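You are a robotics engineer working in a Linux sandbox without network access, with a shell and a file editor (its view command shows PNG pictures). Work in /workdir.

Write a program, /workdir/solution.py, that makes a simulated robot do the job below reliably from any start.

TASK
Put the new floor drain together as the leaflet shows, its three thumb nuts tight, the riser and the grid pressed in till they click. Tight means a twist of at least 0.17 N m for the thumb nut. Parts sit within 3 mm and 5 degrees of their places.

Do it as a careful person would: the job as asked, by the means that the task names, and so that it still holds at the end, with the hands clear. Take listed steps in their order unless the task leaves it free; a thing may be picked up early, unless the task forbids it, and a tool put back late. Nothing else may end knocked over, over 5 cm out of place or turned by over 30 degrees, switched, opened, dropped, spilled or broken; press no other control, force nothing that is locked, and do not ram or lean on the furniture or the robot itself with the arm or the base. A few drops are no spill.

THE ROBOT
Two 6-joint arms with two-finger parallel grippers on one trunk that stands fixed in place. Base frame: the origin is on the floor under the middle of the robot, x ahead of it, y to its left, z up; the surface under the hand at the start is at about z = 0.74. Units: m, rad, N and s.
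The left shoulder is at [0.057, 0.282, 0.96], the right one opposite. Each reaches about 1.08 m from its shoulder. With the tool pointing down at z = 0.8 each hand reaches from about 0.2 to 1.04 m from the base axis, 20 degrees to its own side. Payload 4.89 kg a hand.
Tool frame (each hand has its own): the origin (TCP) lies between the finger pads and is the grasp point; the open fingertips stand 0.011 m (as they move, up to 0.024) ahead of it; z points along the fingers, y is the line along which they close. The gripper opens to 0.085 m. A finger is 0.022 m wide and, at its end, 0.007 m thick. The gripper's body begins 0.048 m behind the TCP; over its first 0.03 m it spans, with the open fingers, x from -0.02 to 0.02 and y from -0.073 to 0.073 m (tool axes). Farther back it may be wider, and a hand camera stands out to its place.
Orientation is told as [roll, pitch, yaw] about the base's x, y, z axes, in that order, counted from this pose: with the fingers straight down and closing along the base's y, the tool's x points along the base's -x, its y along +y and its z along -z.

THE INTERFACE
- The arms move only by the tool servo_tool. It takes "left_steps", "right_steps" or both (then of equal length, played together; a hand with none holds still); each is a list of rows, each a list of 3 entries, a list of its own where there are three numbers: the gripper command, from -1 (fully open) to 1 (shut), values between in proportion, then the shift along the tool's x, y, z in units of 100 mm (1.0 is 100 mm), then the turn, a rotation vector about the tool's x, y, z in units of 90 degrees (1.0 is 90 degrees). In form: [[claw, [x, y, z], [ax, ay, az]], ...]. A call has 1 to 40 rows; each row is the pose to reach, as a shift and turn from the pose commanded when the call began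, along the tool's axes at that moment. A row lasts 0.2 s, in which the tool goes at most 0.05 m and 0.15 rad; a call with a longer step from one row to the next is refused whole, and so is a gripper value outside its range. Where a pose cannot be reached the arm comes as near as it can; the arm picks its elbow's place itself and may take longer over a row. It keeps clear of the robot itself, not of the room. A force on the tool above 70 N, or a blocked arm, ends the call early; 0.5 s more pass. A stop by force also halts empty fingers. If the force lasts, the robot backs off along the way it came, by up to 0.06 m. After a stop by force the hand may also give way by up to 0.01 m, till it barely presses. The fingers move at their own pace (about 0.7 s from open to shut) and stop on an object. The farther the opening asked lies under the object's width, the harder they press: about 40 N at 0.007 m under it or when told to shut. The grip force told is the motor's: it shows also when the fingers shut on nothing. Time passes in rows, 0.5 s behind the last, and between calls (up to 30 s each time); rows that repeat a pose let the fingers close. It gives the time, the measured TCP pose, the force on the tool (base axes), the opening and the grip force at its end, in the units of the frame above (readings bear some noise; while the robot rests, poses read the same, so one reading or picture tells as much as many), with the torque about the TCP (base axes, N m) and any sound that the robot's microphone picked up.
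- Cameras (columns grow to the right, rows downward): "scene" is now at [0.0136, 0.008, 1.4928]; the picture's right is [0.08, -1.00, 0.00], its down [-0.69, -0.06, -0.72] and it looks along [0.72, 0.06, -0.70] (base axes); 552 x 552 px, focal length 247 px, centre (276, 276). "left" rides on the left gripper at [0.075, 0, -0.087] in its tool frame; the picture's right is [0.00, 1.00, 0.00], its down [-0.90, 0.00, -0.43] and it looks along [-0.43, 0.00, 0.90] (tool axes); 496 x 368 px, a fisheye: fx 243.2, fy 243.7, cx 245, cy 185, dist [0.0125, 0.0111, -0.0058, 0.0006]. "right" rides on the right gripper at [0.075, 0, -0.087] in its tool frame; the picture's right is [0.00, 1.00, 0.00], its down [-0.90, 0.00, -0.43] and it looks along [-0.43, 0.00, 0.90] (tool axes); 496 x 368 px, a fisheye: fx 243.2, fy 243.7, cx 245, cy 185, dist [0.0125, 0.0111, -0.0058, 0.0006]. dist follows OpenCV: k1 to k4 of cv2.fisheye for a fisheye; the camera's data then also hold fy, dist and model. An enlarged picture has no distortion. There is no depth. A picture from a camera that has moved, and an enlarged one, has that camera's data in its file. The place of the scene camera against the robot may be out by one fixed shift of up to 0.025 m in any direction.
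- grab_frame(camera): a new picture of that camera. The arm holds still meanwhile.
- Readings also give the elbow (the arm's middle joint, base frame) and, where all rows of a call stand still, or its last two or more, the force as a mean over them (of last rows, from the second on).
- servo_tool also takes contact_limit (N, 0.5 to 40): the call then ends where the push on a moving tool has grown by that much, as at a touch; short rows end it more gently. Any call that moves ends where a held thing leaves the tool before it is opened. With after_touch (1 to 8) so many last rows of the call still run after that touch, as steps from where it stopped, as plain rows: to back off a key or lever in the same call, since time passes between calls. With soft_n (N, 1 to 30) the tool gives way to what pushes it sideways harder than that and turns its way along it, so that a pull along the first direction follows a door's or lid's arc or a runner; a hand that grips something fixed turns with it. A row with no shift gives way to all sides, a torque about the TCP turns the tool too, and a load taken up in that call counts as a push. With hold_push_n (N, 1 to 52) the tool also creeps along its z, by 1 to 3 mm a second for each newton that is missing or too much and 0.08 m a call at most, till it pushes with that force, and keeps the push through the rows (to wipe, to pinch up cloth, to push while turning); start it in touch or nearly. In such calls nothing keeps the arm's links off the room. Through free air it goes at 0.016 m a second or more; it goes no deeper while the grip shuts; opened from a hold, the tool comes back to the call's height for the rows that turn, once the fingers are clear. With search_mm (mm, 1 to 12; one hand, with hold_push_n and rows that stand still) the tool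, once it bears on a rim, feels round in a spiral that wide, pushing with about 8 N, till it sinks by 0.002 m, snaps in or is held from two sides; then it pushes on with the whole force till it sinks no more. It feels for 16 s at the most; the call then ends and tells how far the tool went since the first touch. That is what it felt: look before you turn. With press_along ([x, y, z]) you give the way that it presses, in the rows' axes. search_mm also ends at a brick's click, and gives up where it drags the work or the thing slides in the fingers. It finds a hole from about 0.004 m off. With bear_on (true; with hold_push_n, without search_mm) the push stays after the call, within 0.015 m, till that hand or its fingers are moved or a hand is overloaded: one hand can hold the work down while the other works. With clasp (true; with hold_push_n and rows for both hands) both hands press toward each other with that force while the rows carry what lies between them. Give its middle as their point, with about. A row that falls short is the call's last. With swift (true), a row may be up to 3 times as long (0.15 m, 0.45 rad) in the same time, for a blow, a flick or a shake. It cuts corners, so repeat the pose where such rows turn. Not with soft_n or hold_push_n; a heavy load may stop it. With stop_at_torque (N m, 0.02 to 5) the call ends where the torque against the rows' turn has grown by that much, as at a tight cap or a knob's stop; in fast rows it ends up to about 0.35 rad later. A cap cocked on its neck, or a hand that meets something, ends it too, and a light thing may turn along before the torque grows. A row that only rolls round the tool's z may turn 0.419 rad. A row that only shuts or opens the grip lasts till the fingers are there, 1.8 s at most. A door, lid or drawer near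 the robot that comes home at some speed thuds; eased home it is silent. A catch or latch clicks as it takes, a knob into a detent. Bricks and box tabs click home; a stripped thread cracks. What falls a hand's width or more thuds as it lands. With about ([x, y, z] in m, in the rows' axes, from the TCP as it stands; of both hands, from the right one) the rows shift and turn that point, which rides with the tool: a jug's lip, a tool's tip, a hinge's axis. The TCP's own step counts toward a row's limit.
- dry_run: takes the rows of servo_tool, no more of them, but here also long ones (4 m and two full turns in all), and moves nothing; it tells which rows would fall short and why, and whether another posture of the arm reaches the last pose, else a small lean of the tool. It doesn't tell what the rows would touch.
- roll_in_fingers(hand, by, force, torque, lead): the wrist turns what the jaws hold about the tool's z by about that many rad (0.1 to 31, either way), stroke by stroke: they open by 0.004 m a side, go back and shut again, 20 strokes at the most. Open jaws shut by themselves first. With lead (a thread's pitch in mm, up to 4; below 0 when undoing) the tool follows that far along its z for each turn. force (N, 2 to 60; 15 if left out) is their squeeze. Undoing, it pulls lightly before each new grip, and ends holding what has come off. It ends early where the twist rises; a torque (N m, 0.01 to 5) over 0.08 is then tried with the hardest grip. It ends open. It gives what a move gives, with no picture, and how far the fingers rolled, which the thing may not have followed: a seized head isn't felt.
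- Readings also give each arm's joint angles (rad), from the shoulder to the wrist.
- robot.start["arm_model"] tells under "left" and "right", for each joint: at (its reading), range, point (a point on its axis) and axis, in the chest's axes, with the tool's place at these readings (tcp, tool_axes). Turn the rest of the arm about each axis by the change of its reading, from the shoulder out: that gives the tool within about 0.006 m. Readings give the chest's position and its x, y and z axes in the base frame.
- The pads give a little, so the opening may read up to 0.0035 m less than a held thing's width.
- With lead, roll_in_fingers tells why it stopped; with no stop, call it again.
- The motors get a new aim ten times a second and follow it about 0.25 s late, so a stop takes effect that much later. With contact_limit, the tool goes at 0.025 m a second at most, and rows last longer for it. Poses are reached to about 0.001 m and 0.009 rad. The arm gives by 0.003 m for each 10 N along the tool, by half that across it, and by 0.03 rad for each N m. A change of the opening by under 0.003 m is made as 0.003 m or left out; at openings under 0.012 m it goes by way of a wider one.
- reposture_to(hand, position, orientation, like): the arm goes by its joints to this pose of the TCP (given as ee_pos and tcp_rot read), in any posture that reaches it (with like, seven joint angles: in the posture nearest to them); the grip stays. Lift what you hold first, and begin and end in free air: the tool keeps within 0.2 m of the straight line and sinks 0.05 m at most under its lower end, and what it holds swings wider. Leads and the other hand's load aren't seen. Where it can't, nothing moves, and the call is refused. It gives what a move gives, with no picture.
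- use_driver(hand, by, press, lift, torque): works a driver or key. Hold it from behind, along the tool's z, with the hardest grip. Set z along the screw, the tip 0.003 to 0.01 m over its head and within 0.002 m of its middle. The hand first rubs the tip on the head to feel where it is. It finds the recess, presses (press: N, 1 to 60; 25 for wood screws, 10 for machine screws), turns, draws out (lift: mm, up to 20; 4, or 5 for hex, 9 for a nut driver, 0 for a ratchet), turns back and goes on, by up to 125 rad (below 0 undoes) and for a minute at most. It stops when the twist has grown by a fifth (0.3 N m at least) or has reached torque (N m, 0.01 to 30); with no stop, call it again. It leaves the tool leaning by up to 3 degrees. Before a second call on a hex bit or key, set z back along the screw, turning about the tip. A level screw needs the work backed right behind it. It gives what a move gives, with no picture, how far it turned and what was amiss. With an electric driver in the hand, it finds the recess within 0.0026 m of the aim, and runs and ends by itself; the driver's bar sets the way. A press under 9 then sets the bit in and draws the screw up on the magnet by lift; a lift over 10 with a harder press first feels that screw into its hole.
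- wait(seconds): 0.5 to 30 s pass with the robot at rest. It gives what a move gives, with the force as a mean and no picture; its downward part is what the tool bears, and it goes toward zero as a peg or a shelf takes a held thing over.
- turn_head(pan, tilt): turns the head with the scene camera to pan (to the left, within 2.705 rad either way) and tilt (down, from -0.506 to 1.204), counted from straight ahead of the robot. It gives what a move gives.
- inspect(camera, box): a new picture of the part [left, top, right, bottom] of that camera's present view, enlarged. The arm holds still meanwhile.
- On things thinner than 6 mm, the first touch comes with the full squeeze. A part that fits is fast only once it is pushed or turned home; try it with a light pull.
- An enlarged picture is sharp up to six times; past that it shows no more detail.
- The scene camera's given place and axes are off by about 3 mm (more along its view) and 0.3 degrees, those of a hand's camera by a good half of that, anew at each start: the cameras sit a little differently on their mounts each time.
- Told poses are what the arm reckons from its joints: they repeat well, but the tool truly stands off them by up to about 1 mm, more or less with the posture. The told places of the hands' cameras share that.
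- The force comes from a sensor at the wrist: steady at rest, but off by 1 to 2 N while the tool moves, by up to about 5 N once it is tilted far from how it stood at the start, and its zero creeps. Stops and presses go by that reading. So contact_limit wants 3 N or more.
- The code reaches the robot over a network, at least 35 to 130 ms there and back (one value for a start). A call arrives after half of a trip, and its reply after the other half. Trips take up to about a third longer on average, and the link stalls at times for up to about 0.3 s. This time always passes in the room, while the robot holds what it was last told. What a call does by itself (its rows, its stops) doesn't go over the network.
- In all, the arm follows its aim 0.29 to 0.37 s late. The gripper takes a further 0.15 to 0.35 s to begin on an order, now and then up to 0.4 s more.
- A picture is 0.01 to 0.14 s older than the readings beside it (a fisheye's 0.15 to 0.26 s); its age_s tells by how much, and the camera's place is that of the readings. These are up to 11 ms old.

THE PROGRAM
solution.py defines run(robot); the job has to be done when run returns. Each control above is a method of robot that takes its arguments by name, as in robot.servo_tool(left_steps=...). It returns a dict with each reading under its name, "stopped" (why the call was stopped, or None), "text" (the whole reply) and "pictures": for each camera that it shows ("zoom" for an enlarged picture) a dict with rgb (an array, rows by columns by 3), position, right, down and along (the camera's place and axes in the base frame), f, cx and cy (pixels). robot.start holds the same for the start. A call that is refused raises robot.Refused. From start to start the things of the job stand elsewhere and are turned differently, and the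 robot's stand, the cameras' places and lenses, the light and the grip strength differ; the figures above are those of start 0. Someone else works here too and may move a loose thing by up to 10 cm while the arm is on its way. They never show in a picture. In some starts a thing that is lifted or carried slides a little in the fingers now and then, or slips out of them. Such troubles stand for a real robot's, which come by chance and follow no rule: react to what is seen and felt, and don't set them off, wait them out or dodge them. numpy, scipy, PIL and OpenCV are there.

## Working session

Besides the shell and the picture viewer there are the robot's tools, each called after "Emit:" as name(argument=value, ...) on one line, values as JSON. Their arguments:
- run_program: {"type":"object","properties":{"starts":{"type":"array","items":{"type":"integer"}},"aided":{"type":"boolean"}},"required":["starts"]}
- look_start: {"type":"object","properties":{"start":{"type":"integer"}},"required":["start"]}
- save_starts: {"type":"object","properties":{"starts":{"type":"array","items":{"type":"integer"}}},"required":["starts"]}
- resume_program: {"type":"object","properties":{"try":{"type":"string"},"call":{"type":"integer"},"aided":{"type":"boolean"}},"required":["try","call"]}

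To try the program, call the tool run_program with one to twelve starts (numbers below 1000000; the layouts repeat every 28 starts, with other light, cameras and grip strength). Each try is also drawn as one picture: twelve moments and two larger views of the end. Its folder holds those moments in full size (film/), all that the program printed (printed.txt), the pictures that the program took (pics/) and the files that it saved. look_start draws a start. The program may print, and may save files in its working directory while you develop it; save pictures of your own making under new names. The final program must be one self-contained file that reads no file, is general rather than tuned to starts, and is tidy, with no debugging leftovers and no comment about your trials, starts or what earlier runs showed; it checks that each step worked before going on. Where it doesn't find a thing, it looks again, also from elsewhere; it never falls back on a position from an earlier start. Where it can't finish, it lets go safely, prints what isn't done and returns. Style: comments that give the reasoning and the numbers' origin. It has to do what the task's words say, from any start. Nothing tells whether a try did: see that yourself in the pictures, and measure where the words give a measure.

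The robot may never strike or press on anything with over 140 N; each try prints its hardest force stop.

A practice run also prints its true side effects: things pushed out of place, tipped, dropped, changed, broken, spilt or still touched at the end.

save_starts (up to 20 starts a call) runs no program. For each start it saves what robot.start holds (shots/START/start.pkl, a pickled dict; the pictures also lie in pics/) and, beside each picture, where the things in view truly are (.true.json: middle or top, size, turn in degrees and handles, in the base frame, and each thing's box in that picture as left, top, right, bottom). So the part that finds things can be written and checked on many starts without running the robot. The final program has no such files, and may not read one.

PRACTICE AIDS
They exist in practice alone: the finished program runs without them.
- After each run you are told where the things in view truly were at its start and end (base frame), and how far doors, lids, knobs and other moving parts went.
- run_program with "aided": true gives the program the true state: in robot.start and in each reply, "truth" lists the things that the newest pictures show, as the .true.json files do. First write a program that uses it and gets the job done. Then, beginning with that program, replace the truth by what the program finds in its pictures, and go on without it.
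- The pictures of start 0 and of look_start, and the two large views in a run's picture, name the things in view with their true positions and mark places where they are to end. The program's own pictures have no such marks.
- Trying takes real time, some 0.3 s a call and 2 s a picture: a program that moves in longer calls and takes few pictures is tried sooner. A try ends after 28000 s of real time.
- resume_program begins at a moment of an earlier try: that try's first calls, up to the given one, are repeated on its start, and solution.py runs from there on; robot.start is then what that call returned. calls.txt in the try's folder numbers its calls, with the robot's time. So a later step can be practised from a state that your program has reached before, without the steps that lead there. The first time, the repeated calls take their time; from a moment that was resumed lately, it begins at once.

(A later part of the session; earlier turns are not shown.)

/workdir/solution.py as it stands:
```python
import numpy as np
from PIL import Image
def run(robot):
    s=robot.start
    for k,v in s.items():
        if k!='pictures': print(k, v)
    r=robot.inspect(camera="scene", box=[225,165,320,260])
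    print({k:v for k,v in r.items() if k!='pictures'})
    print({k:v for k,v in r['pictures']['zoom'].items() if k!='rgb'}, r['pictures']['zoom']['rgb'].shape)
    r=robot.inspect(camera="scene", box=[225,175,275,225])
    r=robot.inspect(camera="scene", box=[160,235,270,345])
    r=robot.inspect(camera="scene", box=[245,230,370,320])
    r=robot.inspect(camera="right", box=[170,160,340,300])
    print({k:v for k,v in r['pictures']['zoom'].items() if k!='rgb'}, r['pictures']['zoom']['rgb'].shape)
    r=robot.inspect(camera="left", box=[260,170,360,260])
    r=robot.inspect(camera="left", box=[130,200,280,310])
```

View /workdir/runs/001_start0/pics/001_zoom.png

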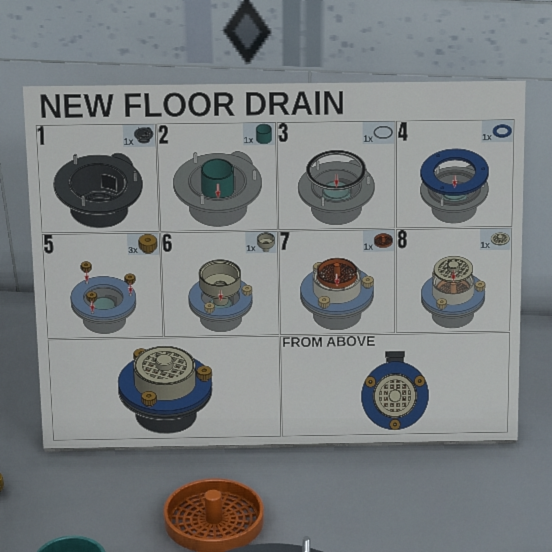

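View /workdir/runs/001_start0/pics/004_zoom.png

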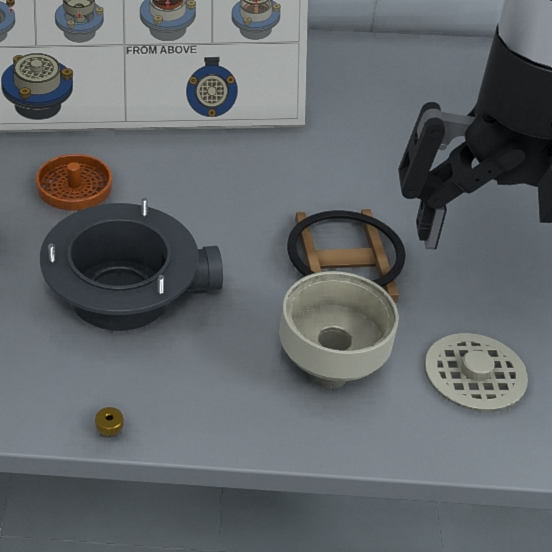

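View /workdir/runs/001_start0/pics/005_zoom.png

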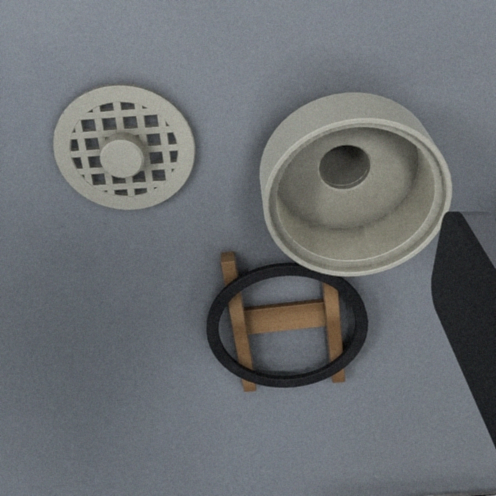

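View /workdir/runs/001_start0/film.png

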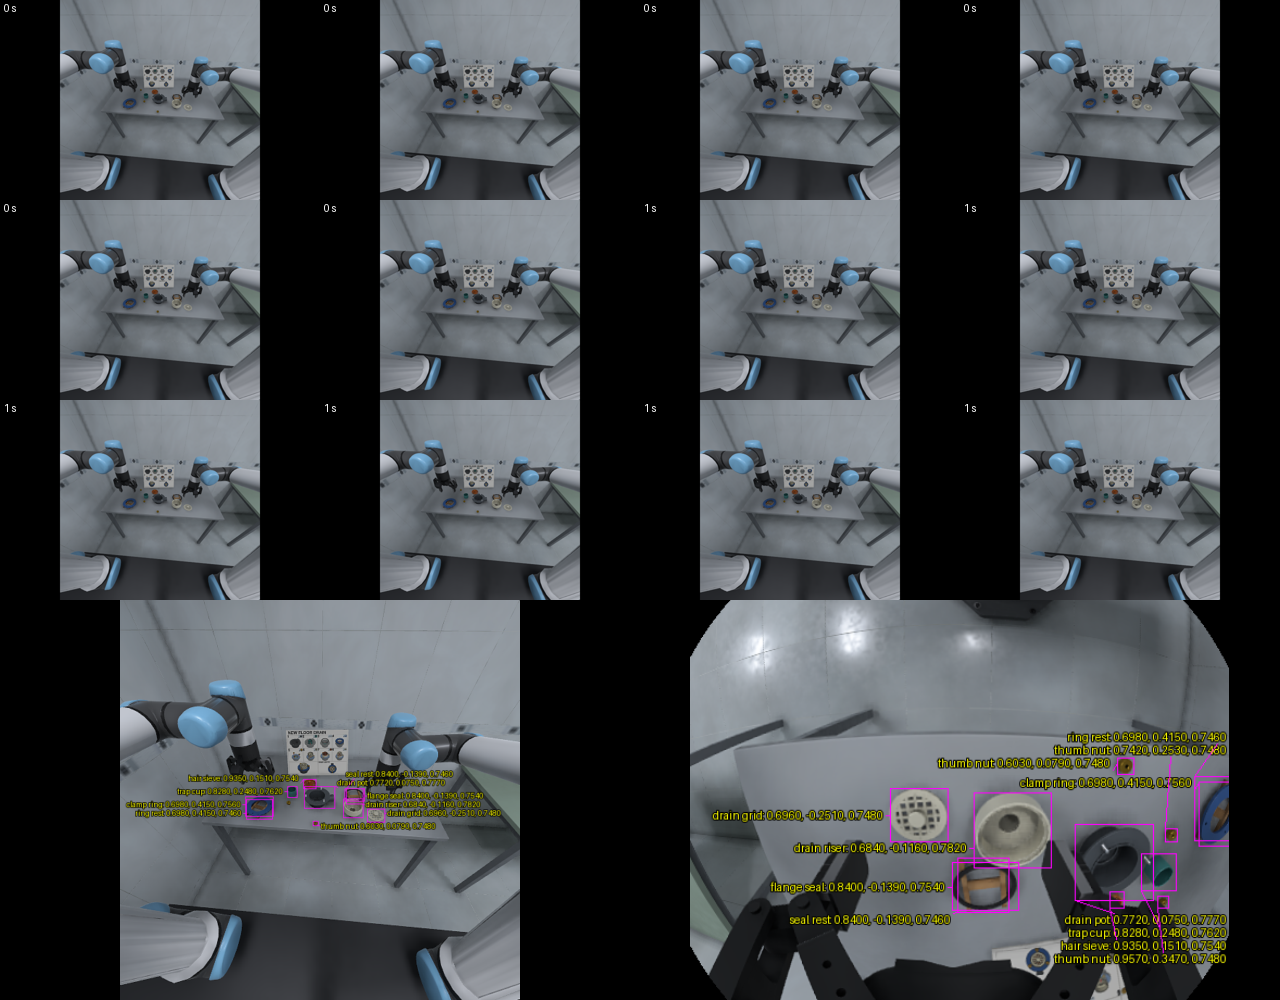

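```bash
cd /workdir; cat > show.py <<'EOF'
import json,pickle,glob,sys
import numpy as np
from PIL import Image
ims=[]
for s in range(14):
    st=pickle.load(open(f'shots/{s}/start.pkl','rb'))
    print('start',s, st['left_ee_pos'],st['left_tcp_rot'],st['right_ee_pos'],st['right_tcp_rot'],st['head pan, tilt'],st['chest position'], st['pictures']['scene']['position'], st['pictures']['scene']['f'], st['pictures']['left']['f'])
    seen={}
    for c in ['scene','left','right']:
        for t in json.load(open(f'shots/{s}/pics/000_{c}.true.json'))['things']:
            seen[(t['name'],tuple(t['centre']))]=t
    for k,t in seen.items():
        print('   ',t['name'],t['centre'],t['size'],t['yaw'],t['tilt'],t['foot_top_z'])
EOF
python3 show.py
```

```text
start 0 [0.4878, 0.2757, 1.1095] [0.0, 0.002, 0.0] [0.5714, -0.1908, 1.0197] [0.0, 0.0, 0.0] [0.08, 0.771] [-0.0001, -0.0, 0.96] [0.0136 0.008  1.4928] 247.1 243.2
    drain pot [0.772, 0.075, 0.777] [0.152, 0.174, 0.075] -168.0 0 [0.74, 0.815]
    trap cup [0.828, 0.248, 0.762] [0.056, 0.056, 0.044] 159.0 0 [0.74, 0.784]
    flange seal [0.84, -0.139, 0.754] [0.119, 0.119, 0.005] -82.0 0 [0.752, 0.757]
    clamp ring [0.698, 0.415, 0.756] [0.152, 0.15, 0.008] -105.0 0 [0.752, 0.76]
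    hair sieve [0.935, 0.151, 0.754] [0.083, 0.083, 0.029] 8.0 0 [0.74, 0.769]
    thumb nut [0.957, 0.347, 0.748] [0.024, 0.024, 0.017] 156.0 0 [0.74, 0.757]
    thumb nut [0.742, 0.253, 0.748] [0.024, 0.024, 0.017] 103.0 0 [0.74, 0.757]
    thumb nut [0.603, 0.079, 0.748] [0.024, 0.024, 0.017] 147.0 0 [0.74, 0.757]
    drain riser [0.684, -0.116, 0.782] [0.1, 0.1, 0.084] 87.0 0 [0.74, 0.824]
    drain grid [0.696, -0.251, 0.748] [0.093, 0.093, 0.017] 94.0 0 [0.74, 0.757]
    seal rest [0.84, -0.139, 0.746] [0.08, 0.13, 0.012] -82.0 0 [0.74, 0.752]
    ring rest [0.698, 0.415, 0.746] [0.08, 0.15, 0.012] -105.0 0 [0.74, 0.752]
start 1 [0.7042, 0.3228, 1.0221] [0.0, 0.0, 0.0] [0.5874, -0.2225, 1.0695] [0.0, 0.0, -0.002] [0.049, 0.864] [-0.0002, 0.0, 0.9599] [0.0076 0.0046 1.4838] 261.2 243.2
    drain pot [0.863, 0.062, 0.777] [0.152, 0.174, 0.075] -90.0 0 [0.74, 0.815]
    trap cup [1.04, 0.004, 0.762] [0.056, 0.056, 0.044] -44.0 0 [0.74, 0.784]
    flange seal [0.928, -0.163, 0.754] [0.119, 0.119, 0.005] -97.0 0 [0.752, 0.757]
    clamp ring [0.902, 0.372, 0.756] [0.152, 0.15, 0.008] -64.0 0 [0.752, 0.76]
    hair sieve [1.078, 0.265, 0.754] [0.083, 0.083, 0.029] -14.0 0 [0.74, 0.769]
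    thumb nut [0.942, 0.175, 0.748] [0.024, 0.024, 0.017] -96.0 0 [0.74, 0.757]
    thumb nut [0.808, 0.199, 0.748] [0.024, 0.024, 0.017] 2.0 0 [0.74, 0.757]
    thumb nut [0.722, 0.132, 0.748] [0.024, 0.024, 0.017] -173.0 0 [0.74, 0.757]
    drain riser [0.759, -0.166, 0.782] [0.1, 0.1, 0.084] 114.0 0 [0.74, 0.824]
    drain grid [0.86, -0.368, 0.748] [0.093, 0.093, 0.017] 120.0 0 [0.74, 0.757]
    ring rest [0.902, 0.372, 0.746] [0.08, 0.15, 0.012] -64.0 0 [0.74, 0.752]
start 2 [0.6782, 0.2692, 1.0121] [0.0, 0.0, 0.0] [0.6109, -0.3084, 1.0114] [0.0, 0.0, 0.0] [-0.122, 0.628] [-0.0001, 0.0001, 0.96] [ 0.0209 -0.013   1.5076] 247.0 243.2
    drain pot [0.74, -0.019, 0.777] [0.152, 0.174, 0.075] -102.0 0 [0.74, 0.815]
    trap cup [0.917, -0.099, 0.762] [0.056, 0.056, 0.044] -80.0 0 [0.74, 0.784]
    flange seal [0.871, -0.232, 0.754] [0.119, 0.119, 0.005] -77.0 0 [0.752, 0.757]
    clamp ring [0.71, 0.256, 0.756] [0.152, 0.15, 0.008] -95.0 0 [0.752, 0.76]
    hair sieve [1.018, 0.203, 0.754] [0.083, 0.083, 0.029] 79.0 0 [0.74, 0.769]
    thumb nut [0.629, 0.113, 0.748] [0.024, 0.024, 0.017] 129.0 0 [0.74, 0.757]
    thumb nut [0.665, -0.169, 0.748] [0.024, 0.024, 0.017] 80.0 0 [0.74, 0.757]
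    thumb nut [0.835, 0.144, 0.748] [0.024, 0.024, 0.017] -4.0 0 [0.74, 0.757]
    drain riser [0.677, -0.27, 0.782] [0.1, 0.1, 0.084] -157.0 0 [0.74, 0.824]
    drain grid [0.68, -0.467, 0.748] [0.093, 0.093, 0.017] -91.0 0 [0.74, 0.757]
    ring rest [0.71, 0.256, 0.746] [0.08, 0.15, 0.012] -95.0 0 [0.74, 0.752]
    seal rest [0.871, -0.232, 0.746] [0.08, 0.13, 0.012] -77.0 0 [0.74, 0.752]
start 3 [0.6119, 0.2523, 1.0581] [0.0, 0.0, 0.0] [0.6257, -0.304, 1.099] [0.0, 0.0, 0.002] [-0.033, 0.632] [-0.0, 0.0, 0.96] [ 0.0216 -0.0037  1.5073] 277.5 243.2
    drain pot [0.817, -0.049, 0.777] [0.152, 0.174, 0.075] -84.0 0 [0.74, 0.815]
    trap cup [0.665, -0.041, 0.762] [0.056, 0.056, 0.044] -137.0 0 [0.74, 0.784]
    flange seal [0.848, -0.21, 0.754] [0.119, 0.119, 0.005] -90.0 0 [0.752, 0.757]
    clamp ring [0.736, 0.313, 0.756] [0.152, 0.15, 0.008] -73.0 0 [0.752, 0.76]
    hair sieve [0.863, 0.103, 0.754] [0.083, 0.083, 0.029] -1.0 0 [0.74, 0.769]
    thumb nut [0.638, 0.092, 0.748] [0.024, 0.024, 0.017] 70.0 0 [0.74, 0.757]
    thumb nut [0.875, 0.222, 0.748] [0.024, 0.024, 0.017] -177.0 0 [0.74, 0.757]
    thumb nut [0.689, -0.158, 0.748] [0.024, 0.024, 0.017] 54.0 0 [0.74, 0.757]
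    drain riser [0.692, -0.262, 0.782] [0.1, 0.1, 0.084] -30.0 0 [0.74, 0.824]
    drain grid [0.857, -0.46, 0.748] [0.093, 0.093, 0.017] 173.0 0 [0.74, 0.757]
    ring rest [0.736, 0.313, 0.746] [0.08, 0.15, 0.012] -73.0 0 [0.74, 0.752]
    seal rest [0.848, -0.21, 0.746] [0.08, 0.13, 0.012] -90.0 0 [0.74, 0.752]
start 4 [0.5512, 0.1, 1.0745] [0.0, 0.0, 0.0] [0.5569, -0.3121, 1.0684] [0.0, 0.0, 0.0] [-0.168, 0.63] [-0.0, -0.0001, 0.96] [ 0.0202 -0.018   1.5076] 241.6 243.2
    drain pot [0.769, -0.06, 0.777] [0.152, 0.174, 0.075] -90.0 0 [0.74, 0.815]
    trap cup [0.62, -0.099, 0.762] [0.056, 0.056, 0.044] -9.0 0 [0.74, 0.784]
    flange seal [0.858, -0.304, 0.754] [0.119, 0.119, 0.005] -63.0 0 [0.752, 0.757]
    clamp ring [0.838, 0.232, 0.756] [0.152, 0.15, 0.008] -90.0 0 [0.752, 0.76]
    hair sieve [0.922, -0.061, 0.754] [0.083, 0.083, 0.029] -101.0 0 [0.74, 0.769]
    thumb nut [0.685, 0.072, 0.748] [0.024, 0.024, 0.017] 156.0 0 [0.74, 0.757]
    thumb nut [0.625, -0.167, 0.748] [0.024, 0.024, 0.017] 101.0 0 [0.74, 0.757]
    thumb nut [0.646, 0.005, 0.748] [0.024, 0.024, 0.017] -21.0 0 [0.74, 0.757]
    drain riser [0.679, -0.272, 0.782] [0.1, 0.1, 0.084] -127.0 0 [0.74, 0.824]
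    drain grid [0.672, -0.461, 0.748] [0.093, 0.093, 0.017] 147.0 0 [0.74, 0.757]
    seal rest [0.858, -0.304, 0.746] [0.08, 0.13, 0.012] -63.0 0 [0.74, 0.752]
start 5 [0.4968, 0.2599, 1.1035] [0.0, 0.0, 0.0] [0.5886, -0.2069, 1.0437] [0.001, -0.002, 0.0] [0.065, 0.824] [-0.0002, -0.0002, 0.96] [0.0103 0.0062 1.4876] 278.8 243.2
    drain pot [0.856, 0.016, 0.777] [0.152, 0.174, 0.075] -99.0 0 [0.74, 0.815]
    trap cup [0.73, 0.193, 0.762] [0.056, 0.056, 0.044] -118.0 0 [0.74, 0.784]
    flange seal [0.887, -0.174, 0.754] [0.119, 0.119, 0.005] -98.0 0 [0.752, 0.757]
    clamp ring [0.741, 0.347, 0.756] [0.152, 0.15, 0.008] -88.0 0 [0.752, 0.76]
    hair sieve [0.879, 0.306, 0.754] [0.083, 0.083, 0.029] -4.0 0 [0.74, 0.769]
    thumb nut [0.613, 0.299, 0.748] [0.024, 0.024, 0.017] -27.0 0 [0.74, 0.757]
    thumb nut [0.65, 0.202, 0.748] [0.024, 0.024, 0.017] -32.0 0 [0.74, 0.757]
    thumb nut [0.689, -0.004, 0.748] [0.024, 0.024, 0.017] 19.0 0 [0.74, 0.757]
    drain riser [0.697, -0.29, 0.782] [0.1, 0.1, 0.084] 85.0 0 [0.74, 0.824]
    drain grid [0.678, -0.137, 0.748] [0.093, 0.093, 0.017] 81.0 0 [0.74, 0.757]
    seal rest [0.887, -0.174, 0.746] [0.08, 0.13, 0.012] -98.0 0 [0.74, 0.752]
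    ring rest [0.741, 0.347, 0.746] [0.08, 0.15, 0.012] -88.0 0 [0.74, 0.752]
start 6 [0.5574, 0.2794, 1.0906] [0.0, 0.002, -0.002] [0.5275, -0.189, 1.1072] [0.002, 0.0, 0.0] [0.038, 0.689] [-0.0, -0.0001, 0.9599] [0.0186 0.0041 1.5012] 208.8 243.2
    drain pot [0.793, 0.091, 0.777] [0.152, 0.174, 0.075] 86.0 0 [0.74, 0.815]
    trap cup [0.701, 0.256, 0.762] [0.056, 0.056, 0.044] -44.0 0 [0.74, 0.784]
    flange seal [0.884, -0.123, 0.754] [0.119, 0.119, 0.005] -71.0 0 [0.752, 0.757]
    clamp ring [0.706, 0.4, 0.756] [0.152, 0.15, 0.008] -94.0 0 [0.752, 0.76]
    hair sieve [0.915, 0.267, 0.754] [0.083, 0.083, 0.029] 57.0 0 [0.74, 0.769]
    thumb nut [0.827, 0.291, 0.748] [0.024, 0.024, 0.017] -12.0 0 [0.74, 0.757]
    thumb nut [0.954, 0.174, 0.748] [0.024, 0.024, 0.017] -142.0 0 [0.74, 0.757]
    thumb nut [0.609, 0.145, 0.748] [0.024, 0.024, 0.017] -156.0 0 [0.74, 0.757]
    drain riser [0.698, -0.15, 0.782] [0.1, 0.1, 0.084] 21.0 0 [0.74, 0.824]
    drain grid [0.695, -0.304, 0.748] [0.093, 0.093, 0.017] 159.0 0 [0.74, 0.757]
    ring rest [0.706, 0.4, 0.746] [0.08, 0.15, 0.012] -94.0 0 [0.74, 0.752]
start 7 [0.5953, 0.1621, 1.0534] [-0.001, 0.0, 0.0] [0.5442, -0.2677, 1.0333] [-0.002, 0.0, 0.0] [-0.084, 0.756] [0.0001, 0.0, 0.96] [ 0.0145 -0.0085  1.4944] 209.2 243.2
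    drain pot [0.833, -0.098, 0.777] [0.152, 0.174, 0.075] -84.0 0 [0.74, 0.815]
    trap cup [0.674, -0.035, 0.762] [0.056, 0.056, 0.044] 23.0 0 [0.74, 0.784]
    flange seal [0.874, -0.272, 0.754] [0.119, 0.119, 0.005] -98.0 0 [0.752, 0.757]
    clamp ring [0.738, 0.269, 0.756] [0.152, 0.15, 0.008] -88.0 0 [0.752, 0.76]
    hair sieve [0.934, 0.13, 0.754] [0.083, 0.083, 0.029] 76.0 0 [0.74, 0.769]
    thumb nut [0.674, -0.24, 0.748] [0.024, 0.024, 0.017] 48.0 0 [0.74, 0.757]
    thumb nut [0.723, 0.056, 0.748] [0.024, 0.024, 0.017] -39.0 0 [0.74, 0.757]
    thumb nut [0.981, -0.076, 0.748] [0.024, 0.024, 0.017] -121.0 0 [0.74, 0.757]
    drain riser [0.965, -0.429, 0.782] [0.1, 0.1, 0.084] 137.0 0 [0.74, 0.824]
    drain grid [0.747, -0.479, 0.748] [0.093, 0.093, 0.017] -14.0 0 [0.74, 0.757]
    ring rest [0.738, 0.269, 0.746] [0.08, 0.15, 0.012] -88.0 0 [0.74, 0.752]
    seal rest [0.874, -0.272, 0.746] [0.08, 0.13, 0.012] -98.0 0 [0.74, 0.752]
start 8 [0.567, 0.1946, 1.0042] [0.0, 0.0, 0.0] [0.5796, -0.3814, 1.1018] [-0.002, 0.0, 0.0] [-0.073, 0.806] [0.0001, -0.0001, 0.96] [ 0.0113 -0.0072  1.4892] 277.7 243.2
    drain pot [0.81, -0.091, 0.777] [0.152, 0.174, 0.075] -90.0 0 [0.74, 0.815]
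    trap cup [1.042, 0.132, 0.762] [0.056, 0.056, 0.044] -101.0 0 [0.74, 0.784]
    flange seal [0.903, -0.307, 0.754] [0.119, 0.119, 0.005] -87.0 0 [0.752, 0.757]
    clamp ring [0.776, 0.218, 0.756] [0.152, 0.15, 0.008] -58.0 0 [0.752, 0.76]
    hair sieve [0.982, -0.055, 0.754] [0.083, 0.083, 0.029] -32.0 0 [0.74, 0.769]
    thumb nut [0.672, -0.148, 0.748] [0.024, 0.024, 0.017] -163.0 0 [0.74, 0.757]
    thumb nut [0.882, 0.031, 0.748] [0.024, 0.024, 0.017] 149.0 0 [0.74, 0.757]
    thumb nut [0.798, 0.051, 0.748] [0.024, 0.024, 0.017] -6.0 0 [0.74, 0.757]
    drain riser [0.747, -0.284, 0.782] [0.1, 0.1, 0.084] -10.0 0 [0.74, 0.824]
    drain grid [0.802, -0.45, 0.748] [0.093, 0.093, 0.017] -33.0 0 [0.74, 0.757]
    ring rest [0.776, 0.218, 0.746] [0.08, 0.15, 0.012] -58.0 0 [0.74, 0.752]
start 9 [0.5161, 0.2176, 1.0638] [0.0, 0.0, 0.0] [0.5556, -0.3027, 1.0354] [0.0, 0.0, 0.0] [-0.04, 0.841] [-0.0001, 0.0002, 0.96] [ 0.0093 -0.0039  1.486 ] 272.3 243.2
    drain pot [0.764, 0.026, 0.777] [0.152, 0.174, 0.075] -175.0 0 [0.74, 0.815]
    trap cup [0.914, 0.086, 0.762] [0.056, 0.056, 0.044] 9.0 0 [0.74, 0.784]
    flange seal [0.858, -0.255, 0.754] [0.119, 0.119, 0.005] -110.0 0 [0.752, 0.757]
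    clamp ring [0.674, 0.28, 0.756] [0.152, 0.15, 0.008] -82.0 0 [0.752, 0.76]
    hair sieve [0.945, 0.234, 0.754] [0.083, 0.083, 0.029] -63.0 0 [0.74, 0.769]
    thumb nut [0.639, 0.127, 0.748] [0.024, 0.024, 0.017] 162.0 0 [0.74, 0.757]
    thumb nut [0.651, -0.118, 0.748] [0.024, 0.024, 0.017] 101.0 0 [0.74, 0.757]
    thumb nut [0.708, -0.121, 0.748] [0.024, 0.024, 0.017] 8.0 0 [0.74, 0.757]
    drain riser [0.702, -0.212, 0.782] [0.1, 0.1, 0.084] -1.0 0 [0.74, 0.824]
    drain grid [0.75, -0.474, 0.748] [0.093, 0.093, 0.017] 67.0 0 [0.74, 0.757]
    ring rest [0.674, 0.28, 0.746] [0.08, 0.15, 0.012] -82.0 0 [0.74, 0.752]
    seal rest [0.858, -0.255, 0.746] [0.08, 0.13, 0.012] -110.0 0 [0.74, 0.752]
start 10 [0.5233, 0.2009, 1.0296] [0.0, 0.0, 0.0] [0.5648, -0.2499, 1.0918] [0.0, 0.0, -0.003] [0.024, 0.628] [0.0001, -0.0001, 0.96] [0.0217 0.0027 1.5077] 280.9 243.2
    drain pot [0.864, 0.024, 0.777] [0.152, 0.174, 0.075] -106.0 0 [0.74, 0.815]
    trap cup [1.025, 0.047, 0.762] [0.056, 0.056, 0.044] -126.0 0 [0.74, 0.784]
    flange seal [0.926, -0.192, 0.754] [0.119, 0.119, 0.005] -70.0 0 [0.752, 0.757]
    clamp ring [0.833, 0.353, 0.756] [0.152, 0.15, 0.008] -111.0 0 [0.752, 0.76]
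    hair sieve [0.803, 0.186, 0.754] [0.083, 0.083, 0.029] -167.0 0 [0.74, 0.769]
    thumb nut [0.691, 0.194, 0.748] [0.024, 0.024, 0.017] -78.0 0 [0.74, 0.757]
    thumb nut [0.721, -0.005, 0.748] [0.024, 0.024, 0.017] 46.0 0 [0.74, 0.757]
    thumb nut [0.785, -0.209, 0.748] [0.024, 0.024, 0.017] 95.0 0 [0.74, 0.757]
    drain riser [0.958, -0.412, 0.782] [0.1, 0.1, 0.084] -131.0 0 [0.74, 0.824]
    drain grid [0.773, -0.363, 0.748] [0.093, 0.093, 0.017] 18.0 0 [0.74, 0.757]
    ring rest [0.833, 0.353, 0.746] [0.08, 0.15, 0.012] -111.0 0 [0.74, 0.752]
start 11 [0.5415, 0.1456, 1.0471] [0.0, 0.0, 0.0] [0.4948, -0.2628, 1.1043] [0.002, 0.0, 0.0] [0.044, 0.904] [0.0001, -0.0, 0.96] [0.0047 0.0039 1.4801] 232.5 243.2
    drain pot [0.745, 0.033, 0.777] [0.152, 0.174, 0.075] -92.0 0 [0.74, 0.815]
    trap cup [0.713, 0.156, 0.762] [0.056, 0.056, 0.044] -92.0 0 [0.74, 0.784]
    flange seal [0.89, -0.156, 0.754] [0.119, 0.119, 0.005] -128.0 0 [0.752, 0.757]
    clamp ring [0.764, 0.299, 0.756] [0.152, 0.15, 0.008] -100.0 0 [0.752, 0.76]
    hair sieve [0.927, 0.122, 0.754] [0.083, 0.083, 0.029] 60.0 0 [0.74, 0.769]
    thumb nut [0.608, -0.113, 0.748] [0.024, 0.024, 0.017] -174.0 0 [0.74, 0.757]
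    thumb nut [0.62, -0.019, 0.748] [0.024, 0.024, 0.017] 90.0 0 [0.74, 0.757]
    thumb nut [0.717, -0.16, 0.748] [0.024, 0.024, 0.017] -134.0 0 [0.74, 0.757]
    drain riser [0.691, -0.29, 0.782] [0.1, 0.1, 0.084] 7.0 0 [0.74, 0.824]
    drain grid [0.856, -0.405, 0.748] [0.093, 0.093, 0.017] 65.0 0 [0.74, 0.757]
    ring rest [0.764, 0.299, 0.746] [0.08, 0.15, 0.012] -100.0 0 [0.74, 0.752]
start 12 [0.5112, 0.2301, 1.0551] [0.0, 0.0, 0.0] [0.6218, -0.2486, 1.0878] [0.0, 0.002, 0.0] [-0.063, 0.738] [0.0001, 0.0, 0.9602] [ 0.0157 -0.0063  1.4961] 280.7 243.2
    drain pot [0.737, 0.104, 0.777] [0.152, 0.174, 0.075] -94.0 0 [0.74, 0.815]
    trap cup [0.94, 0.089, 0.762] [0.056, 0.056, 0.044] -35.0 0 [0.74, 0.784]
    flange seal [0.875, -0.225, 0.754] [0.119, 0.119, 0.005] -117.0 0 [0.752, 0.757]
    clamp ring [0.741, 0.309, 0.756] [0.152, 0.15, 0.008] -91.0 0 [0.752, 0.76]
    hair sieve [0.952, -0.087, 0.754] [0.083, 0.083, 0.029] -179.0 0 [0.74, 0.769]
    thumb nut [0.608, 0.168, 0.748] [0.024, 0.024, 0.017] -15.0 0 [0.74, 0.757]
    thumb nut [0.869, 0.331, 0.748] [0.024, 0.024, 0.017] 77.0 0 [0.74, 0.757]
    thumb nut [0.664, -0.082, 0.748] [0.024, 0.024, 0.017] 72.0 0 [0.74, 0.757]
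    drain riser [0.674, -0.242, 0.782] [0.1, 0.1, 0.084] 176.0 0 [0.74, 0.824]
    drain grid [0.79, -0.39, 0.748] [0.093, 0.093, 0.017] 114.0 0 [0.74, 0.757]
    ring rest [0.741, 0.309, 0.746] [0.08, 0.15, 0.012] -91.0 0 [0.74, 0.752]
    seal rest [0.875, -0.225, 0.746] [0.08, 0.13, 0.012] -117.0 0 [0.74, 0.752]
start 13 [0.595, 0.1808, 1.0768] [0.0, 0.0, 0.0] [0.5495, -0.2514, 1.0242] [0.0, 0.0, 0.0] [-0.124, 0.908] [-0.0001, -0.0001, 0.9598] [ 0.0038 -0.0111  1.4797] 235.7 243.2
    drain pot [0.751, 0.034, 0.777] [0.152, 0.174, 0.075] -95.0 0 [0.74, 0.815]
    trap cup [0.895, 0.012, 0.762] [0.056, 0.056, 0.044] 104.0 0 [0.74, 0.784]
    flange seal [0.869, -0.207, 0.754] [0.119, 0.119, 0.005] -71.0 0 [0.752, 0.757]
    clamp ring [0.769, 0.267, 0.756] [0.152, 0.15, 0.008] -98.0 0 [0.752, 0.76]
    hair sieve [0.972, 0.223, 0.754] [0.083, 0.083, 0.029] -16.0 0 [0.74, 0.769]
    thumb nut [0.626, 0.193, 0.748] [0.024, 0.024, 0.017] -72.0 0 [0.74, 0.757]
    thumb nut [0.611, -0.045, 0.748] [0.024, 0.024, 0.017] 0.0 0 [0.74, 0.757]
    thumb nut [0.693, -0.162, 0.748] [0.024, 0.024, 0.017] 49.0 0 [0.74, 0.757]
    drain riser [0.709, -0.282, 0.782] [0.1, 0.1, 0.084] 178.0 0 [0.74, 0.824]
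    drain grid [0.761, -0.484, 0.748] [0.093, 0.093, 0.017] 103.0 0 [0.74, 0.757]
    ring rest [0.769, 0.267, 0.746] [0.08, 0.15, 0.012] -98.0 0 [0.74, 0.752]
    seal rest [0.869, -0.207, 0.746] [0.08, 0.13, 0.012] -71.0 0 [0.74, 0.752]
```

```bash
cd /workdir; python3 -c "
import pickle,numpy as np
from PIL import Image
ims=[]
for s in range(12):
    st=pickle.load(open(f'shots/{s}/start.pkl','rb'))
    ims.append(st['pictures']['scene']['rgb'][120:400,76:476])
M=np.vstack([np.hstack(ims[i*4:i*4+4]) for i in range(3)])
Image.fromarray(M).save('pics/m_scene.png')
ims=[]
for s in range(6):
    st=pickle.load(open(f'shots/{s+1}/start.pkl','rb'))
    ims.append(np.vstack([st['pictures']['left']['rgb'],st['pictures']['right']['rgb']]))
M=np.vstack([np.hstack(ims[i*3:i*3+3]) for i in range(2)])
Image.fromarray(M).save('pics/m_hand.png')
"
```

```text
(no output)
```

View /workdir/pics/m_scene.png

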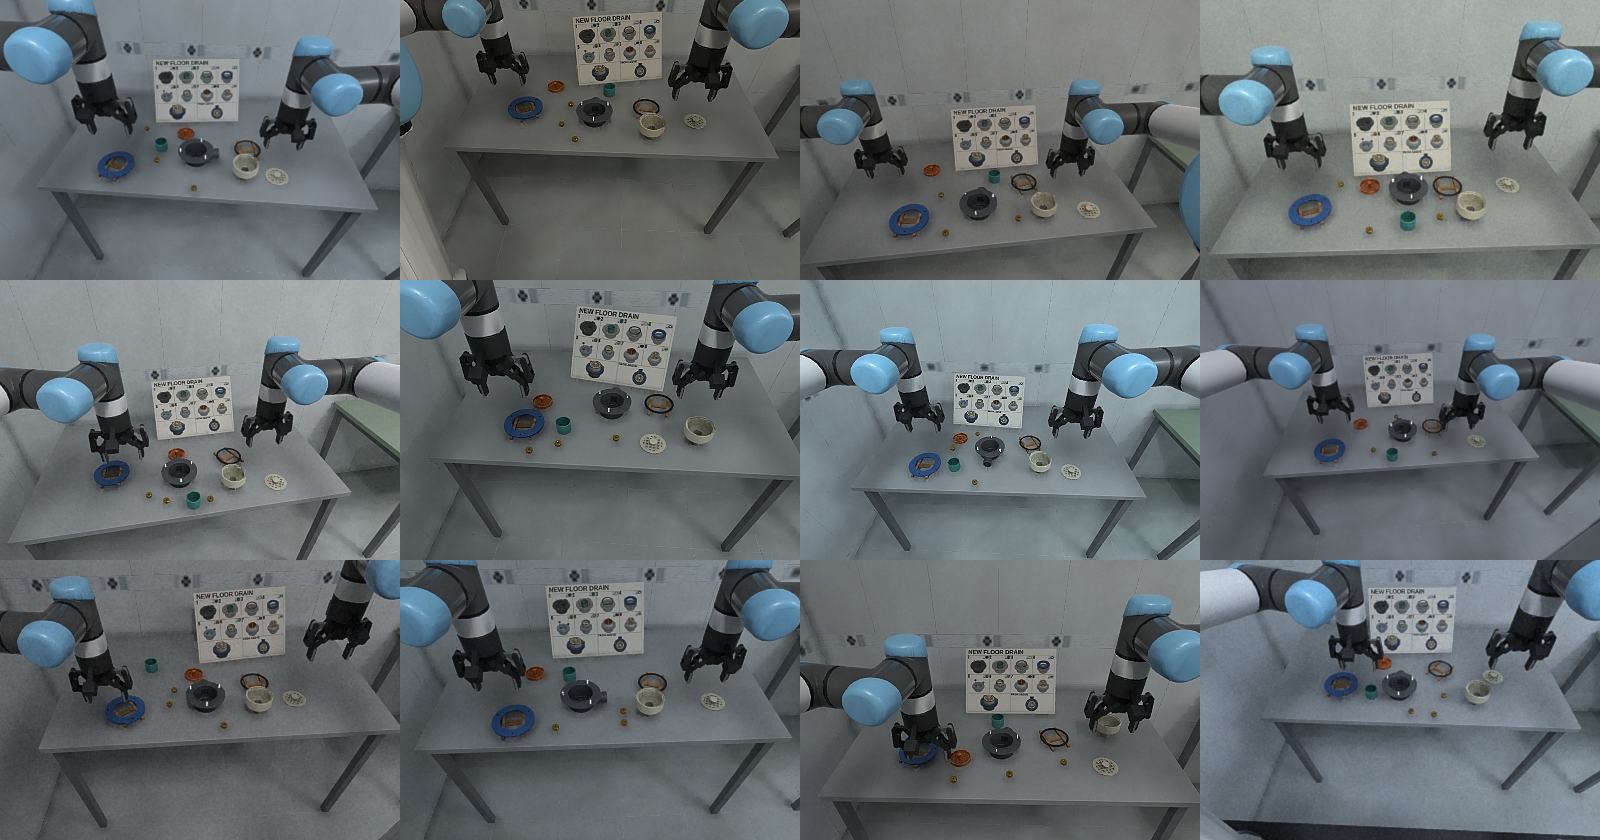

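View /workdir/pics/m_hand.png

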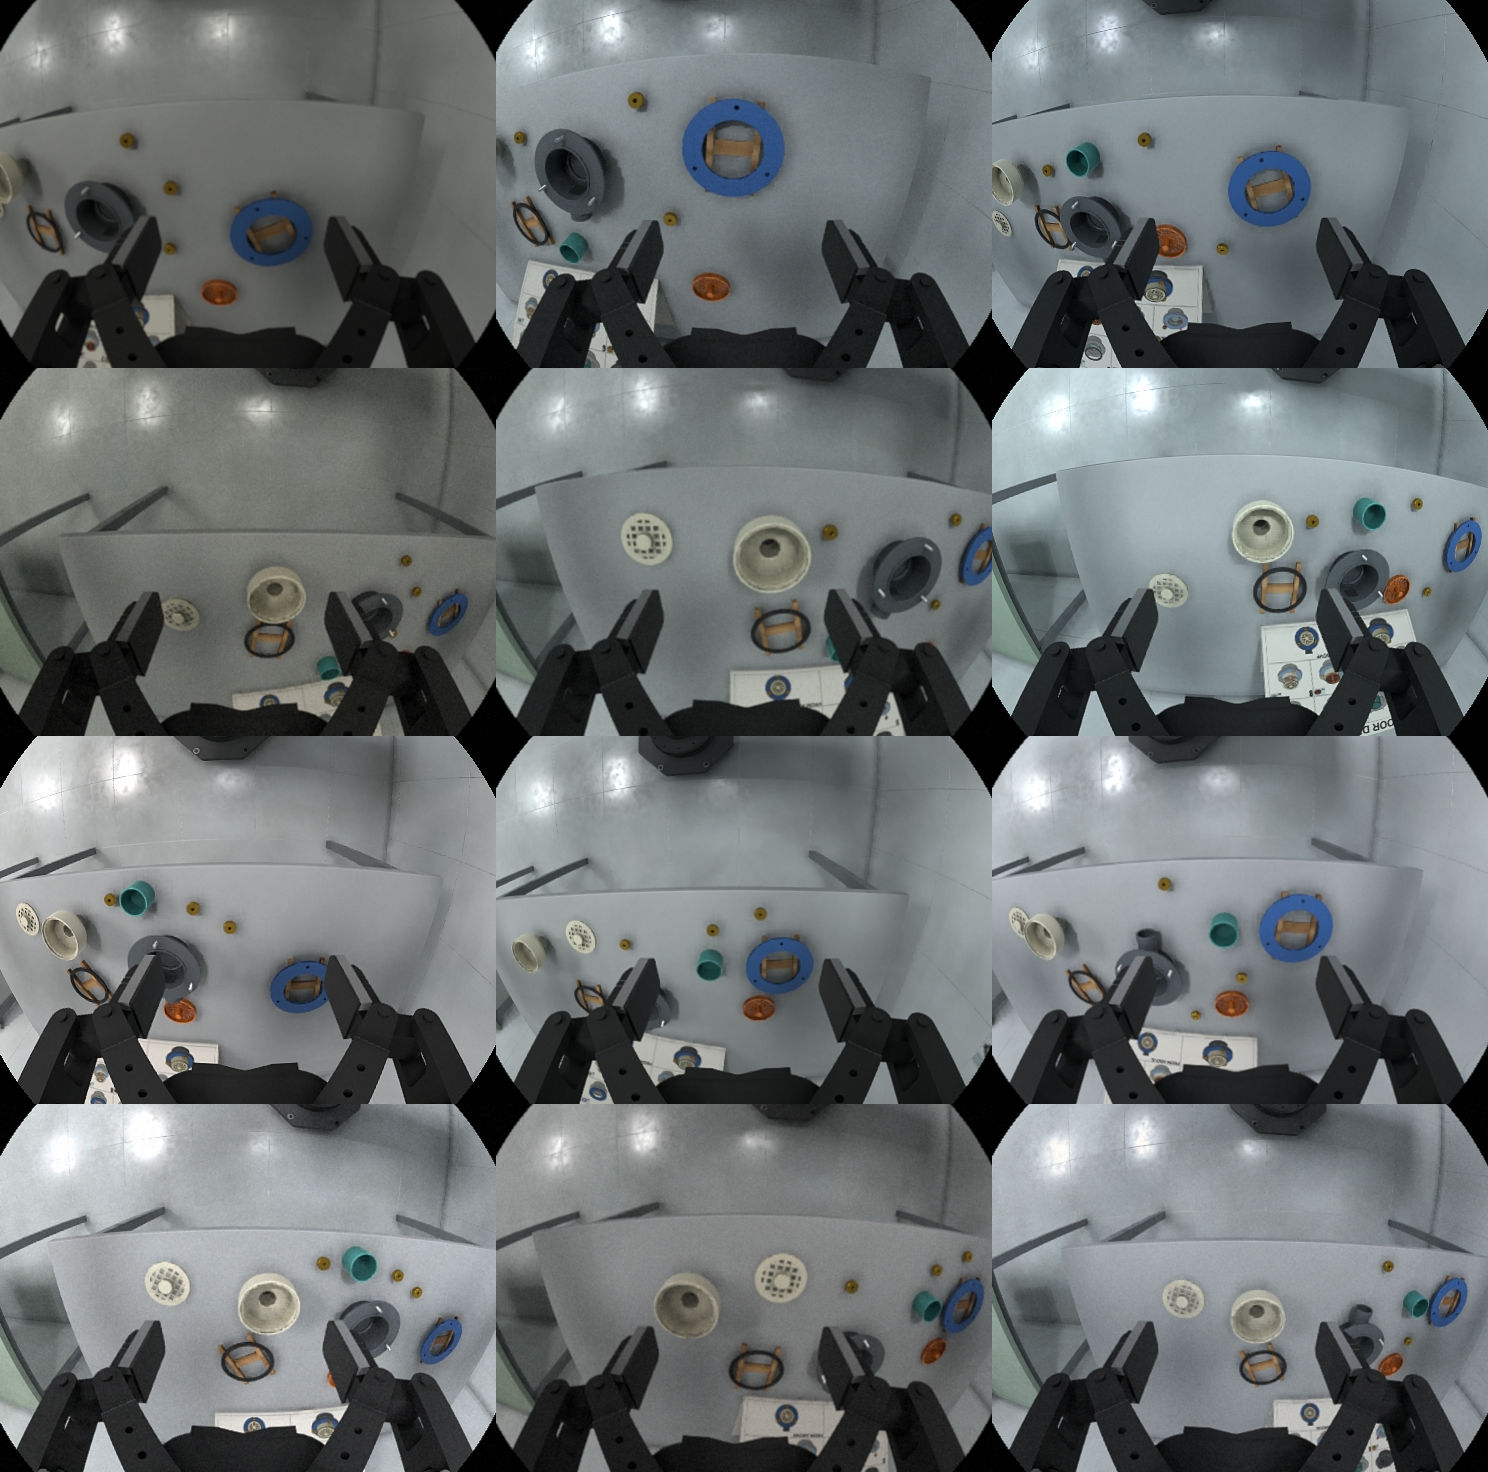

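```bash
mkdir -p /workdir/dev; cd /workdir; cat > dev/lib0.py <<'EOF'
import numpy as np, cv2, pickle
from scipy.spatial.transform import Rotation as Rot
R0=np.diag([-1.,1.,-1.])
def rpy2R(rpy): return Rot.from_euler('xyz',rpy).as_matrix()@R0
def down(yaw,pitch=0.,roll=0.): return rpy2R([roll,pitch,yaw])
def project(pic,P):
    P=np.atleast_2d(P)-pic['position']
    x,y,z=P@pic['right'],P@pic['down'],P@pic['along']
    if pic.get('model')=='fisheye':
        r=np.hypot(x,y); th=np.arctan2(r,z); k=pic['dist']
        td=th*(1+k[0]*th**2+k[1]*th**4+k[2]*th**6+k[3]*th**8)
        s=td/np.maximum(r,1e-9)
        return np.stack([pic['cx']+pic['f']*x*s,pic['cy']+pic['fy']*y*s],1)
    return np.stack([pic['cx']+pic['f']*x/z,pic['cy']+pic['f']*y/z],1)
class Bot:
    def __init__(s,robot):
        s.r=robot; s.last=robot.start; s.claw={'left':-1.,'right':-1.}; s.pics=dict(robot.start['pictures']); s.log=[]
        s.truth=robot.start.get('truth')
    def take(s,r):
        if 'left_ee_pos' in r: s.last=r
        s.pics.update(r.get('pictures') or {})
        if r.get('truth'): s.truth=r['truth']
        return r
    def pose(s,h): return np.array(s.last[h+'_ee_pos']),rpy2R(s.last[h+'_tcp_rot'])
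    def move(s,h,p,R=None,claw=None,step=0.045,hold=0,**kw):
        p0,Ra=s.pose(h)
        if R is None: R=Ra
        if claw is not None: s.claw[h]=claw
        d=Ra.T@(np.array(p)-p0); w=Rot.from_matrix(Ra.T@R).as_rotvec()
        n=max(1,int(np.ceil(max(np.linalg.norm(d)/step,np.linalg.norm(w)/0.14))))
        rows=[[s.claw[h],list(d*10*(i+1)/n),list(w/(np.pi/2)*(i+1)/n)] for i in range(n)]
        rows+=[rows[-1]]*hold
        return s.take(s.r.servo_tool(**{h+'_steps':rows},**kw))
    def zoom(s,h,P,rad,name=None):
        pic=s.take(s.r.grab_frame(camera=h))['pictures'][h]
        c=project(pic,P)[0]; d=np.linalg.norm(np.array(P)-pic['position']); w=rad/d*pic['f']
        H,W=pic['rgb'].shape[:2]
        box=[int(max(0,c[0]-w)),int(max(0,c[1]-w)),int(min(W,c[0]+w)),int(min(H,c[1]+w))]
        z=s.take(s.r.inspect(camera=h,box=box))['pictures']['zoom']
        if name: pickle.dump(z,open(name+'.pkl','wb'))
        return z
    def say(s,tag=''):
        print(tag,'|',s.last['text'].replace('\n','; '))
EOF
cat > dev/e1.py <<'EOF'
def run(robot):
    b=Bot(robot)
    T={}
    for t in b.truth: T.setdefault(t['name'],[]).append(t)
    def look(h,name,i,rad,dist,tilt,yaw=0.):
        c=np.array(T[name][i]['centre'])
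        R=down(yaw,pitch=-tilt)
        along=R@np.array([-0.43,0,0.903])
        cam=c-along*dist
        p=cam-R@np.array([0.075,0,-0.087])
        p0,_=b.pose(h)
        b.move(h,[p[0],p[1],max(p[2],p0[2])],R)
        r=b.move(h,p,R)
        print(name,p,b.pose(h)[0],r['stopped'],list(r['pictures']))
        b.zoom(h,c,rad,f"{name.replace(' ','_')}_{int(tilt*100)}")
    for name,rad in [('clamp ring',0.09),('trap cup',0.045),('hair sieve',0.055),('drain pot',0.11)]:
        look('left',name,0,rad,0.24,-0.445)
        look('left',name,0,rad,0.3,0.5)
    look('left','thumb nut',1,0.03,0.17,-0.3)
    look('left','thumb nut',1,0.03,0.3,0.5)
    b.say()
    # leaflet
    b.move('left',[0.85,0.2,1.0],down(0,-0.8))
    robot.inspect(camera='left',box=[100,60,400,300])
    b.move('left',[0.55,0.35,1.05],down(0))
    for name,rad in [('flange seal',0.08),('drain riser',0.07),('drain grid',0.06)]:
        look('right',name,0,rad,0.26,-0.445)
        look('right',name,0,rad,0.3,0.6)
    b.say()
EOF
cat dev/lib0.py dev/e1.py > solution.py
```

```text
(no output)
```

Emit:
run_program(starts=[0], aided=true)

```text
start 0: the program ran to its end; ended at 64 s after 67 calls; force stops 0; side effects: none; picture: runs/003_start0/film.png
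truly, at the start (base frame, m): drain pot middle [0.772, 0.075, 0.777], turned -168.0 degrees; trap cup middle [0.828, 0.248, 0.762], turned 159.0 degrees; flange seal middle [0.84, -0.139, 0.754], turned -82.0 degrees; clamp ring middle [0.698, 0.415, 0.756], turned -105.0 degrees; hair sieve middle [0.935, 0.151, 0.754], turned 8.0 degrees; thumb nut middle [0.957, 0.347, 0.748], turned 156.0 degrees; thumb nut middle [0.742, 0.253, 0.748], turned 103.0 degrees; thumb nut middle [0.603, 0.079, 0.748], turned 147.0 degrees; drain riser middle [0.684, -0.116, 0.782], turned 87.0 degrees; drain grid middle [0.696, -0.251, 0.748], turned 94.0 degrees; seal rest middle [0.84, -0.139, 0.746], turned -82.0 degrees; ring rest middle [0.698, 0.415, 0.746], turned -105.0 degrees
truly, at the end (base frame, m): drain pot middle [0.772, 0.075, 0.777], turned -168.0 degrees; trap cup middle [0.828, 0.248, 0.762], turned 159.0 degrees; flange seal middle [0.84, -0.139, 0.754], turned -82.0 degrees; clamp ring middle [0.698, 0.415, 0.756], turned -105.0 degrees; hair sieve middle [0.935, 0.151, 0.754], turned 8.0 degrees; thumb nut middle [0.957, 0.347, 0.748], turned 156.0 degrees; thumb nut middle [0.742, 0.253, 0.748], turned 103.0 degrees; thumb nut middle [0.603, 0.079, 0.748], turned 147.0 degrees; drain riser middle [0.684, -0.116, 0.782], turned 87.0 degrees; drain grid middle [0.696, -0.251, 0.748], turned 94.0 degrees; seal rest middle [0.84, -0.139, 0.746], turned -82.0 degrees; ring rest middle [0.698, 0.415, 0.746], turned -105.0 degrees
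9845] [0.7998 0.1508 0.8898] None []
drain pot [0.80238538 0.075      0.90622557] [0.8009 0.0819 0.9044] None []
drain pot [0.63644419 0.075      0.91249845] [0.6373 0.0748 0.912 ] None []
thumb nut [0.76347019 0.253      0.81097794] [0.7639 0.2529 0.8111] None []
thumb nut [0.60644419 0.253      0.88349845] [0.6052 0.2529 0.8837] None []
 | time_s: 37.2; left_ee_pos: [0.6052, 0.2529, 0.8837]; left_tcp_rot: [0.002, -0.497, -0.005]; left_wrist_force: [0.8, -1.4, -1.8]; left_wrist_torque: [0.19, -0.02, 0.09]; left_width: 0.0853; left_finger_force: 0.1; left_joint angles: [0.077, 0.295, 0.0, 2.222, 3.014, 1.607, 0.063]; left_elbow: [0.1829, 0.404, 1.367]; right_ee_pos: [0.5714, -0.1906, 1.0197]; right_tcp_rot: [0.0, 0.0, 0.0]; right_wrist_force: [0.6, 0.0, -0.6]; right_wrist_torque: [-0.01, 0.07, 0.0]; right_width: 0.0853; right_finger_force: 0.0; right_joint angles: [0.18, 0.166, 0.0, 1.71, 1.876, 1.571, 0.18]; right_elbow: [0.1279, -0.4011, 1.3791]; left joints allow a turn about the tool's z of: [2.967, -2.967]; chest position: [-0.0001, -0.0, 0.96]; chest axes: [[1.0, 0.0, 0.0], [0.0, 1.0, 0.0], [0.0, 0.0, 1.0]]; head pan, tilt: [0.08, 0.771]
flange seal [ 0.87039699 -0.139       0.90322865] [ 0.7969 -0.1518  1.0145] None []
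flange seal [ 0.69159413 -0.139       0.87528853] [ 0.6915 -0.1396  0.8757] None []
drain riser [ 0.71439699 -0.116       0.93122865] [ 0.7144 -0.1157  0.9305] None []
drain riser [ 0.53559413 -0.116       0.90328853] [ 0.5357 -0.1156  0.9036] None []
drain grid [ 0.72639699 -0.251       0.89722865] [ 0.7263 -0.2511  0.8971] None []
drain grid [ 0.54759413 -0.251       0.86928853] [ 0.5483 -0.2505  0.8694] None []
 | time_s: 63.6; left_ee_pos: [0.5507, 0.3503, 1.0491]; left_tcp_rot: [-0.003, -0.007, -0.002]; left_wrist_force: [-0.2, -0.6, 0.1]; left_wrist_torque: [0.1, -0.04, 0.02]; left_width: 0.0853; left_finger_force: 0.0; left_joint angles: [-0.134, -0.012, 0.0, 1.826, 1.82, 1.567, -0.136]; left_elbow: [0.056, 0.4119, 1.385]; right_ee_pos: [0.5483, -0.2505, 0.8694]; right_tcp_rot: [0.0, -0.601, 0.002]; right_wrist_force: [0.6, -1.6, -0.7]; right_wrist_torque: [0.18, -0.01, 0.08]; right_width: 0.0853; right_finger_force: 0.0; right_joint angles: [0.098, 0.281, 0.0, 2.424, 3.304, 1.625, 0.079]; right_elbow: [0.1772, -0.4011, 1.368]; right joints allow a turn about the tool's z of: [2.967, -3.142]; chest position: [0.0, -0.0, 0.96]; chest axes: [[1.0, 0.0, -0.0001], [0.0, 1.0, 0.0], [0.0001, 0.0, 1.0]]; head pan, tilt: [0.08, 0.771]
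```

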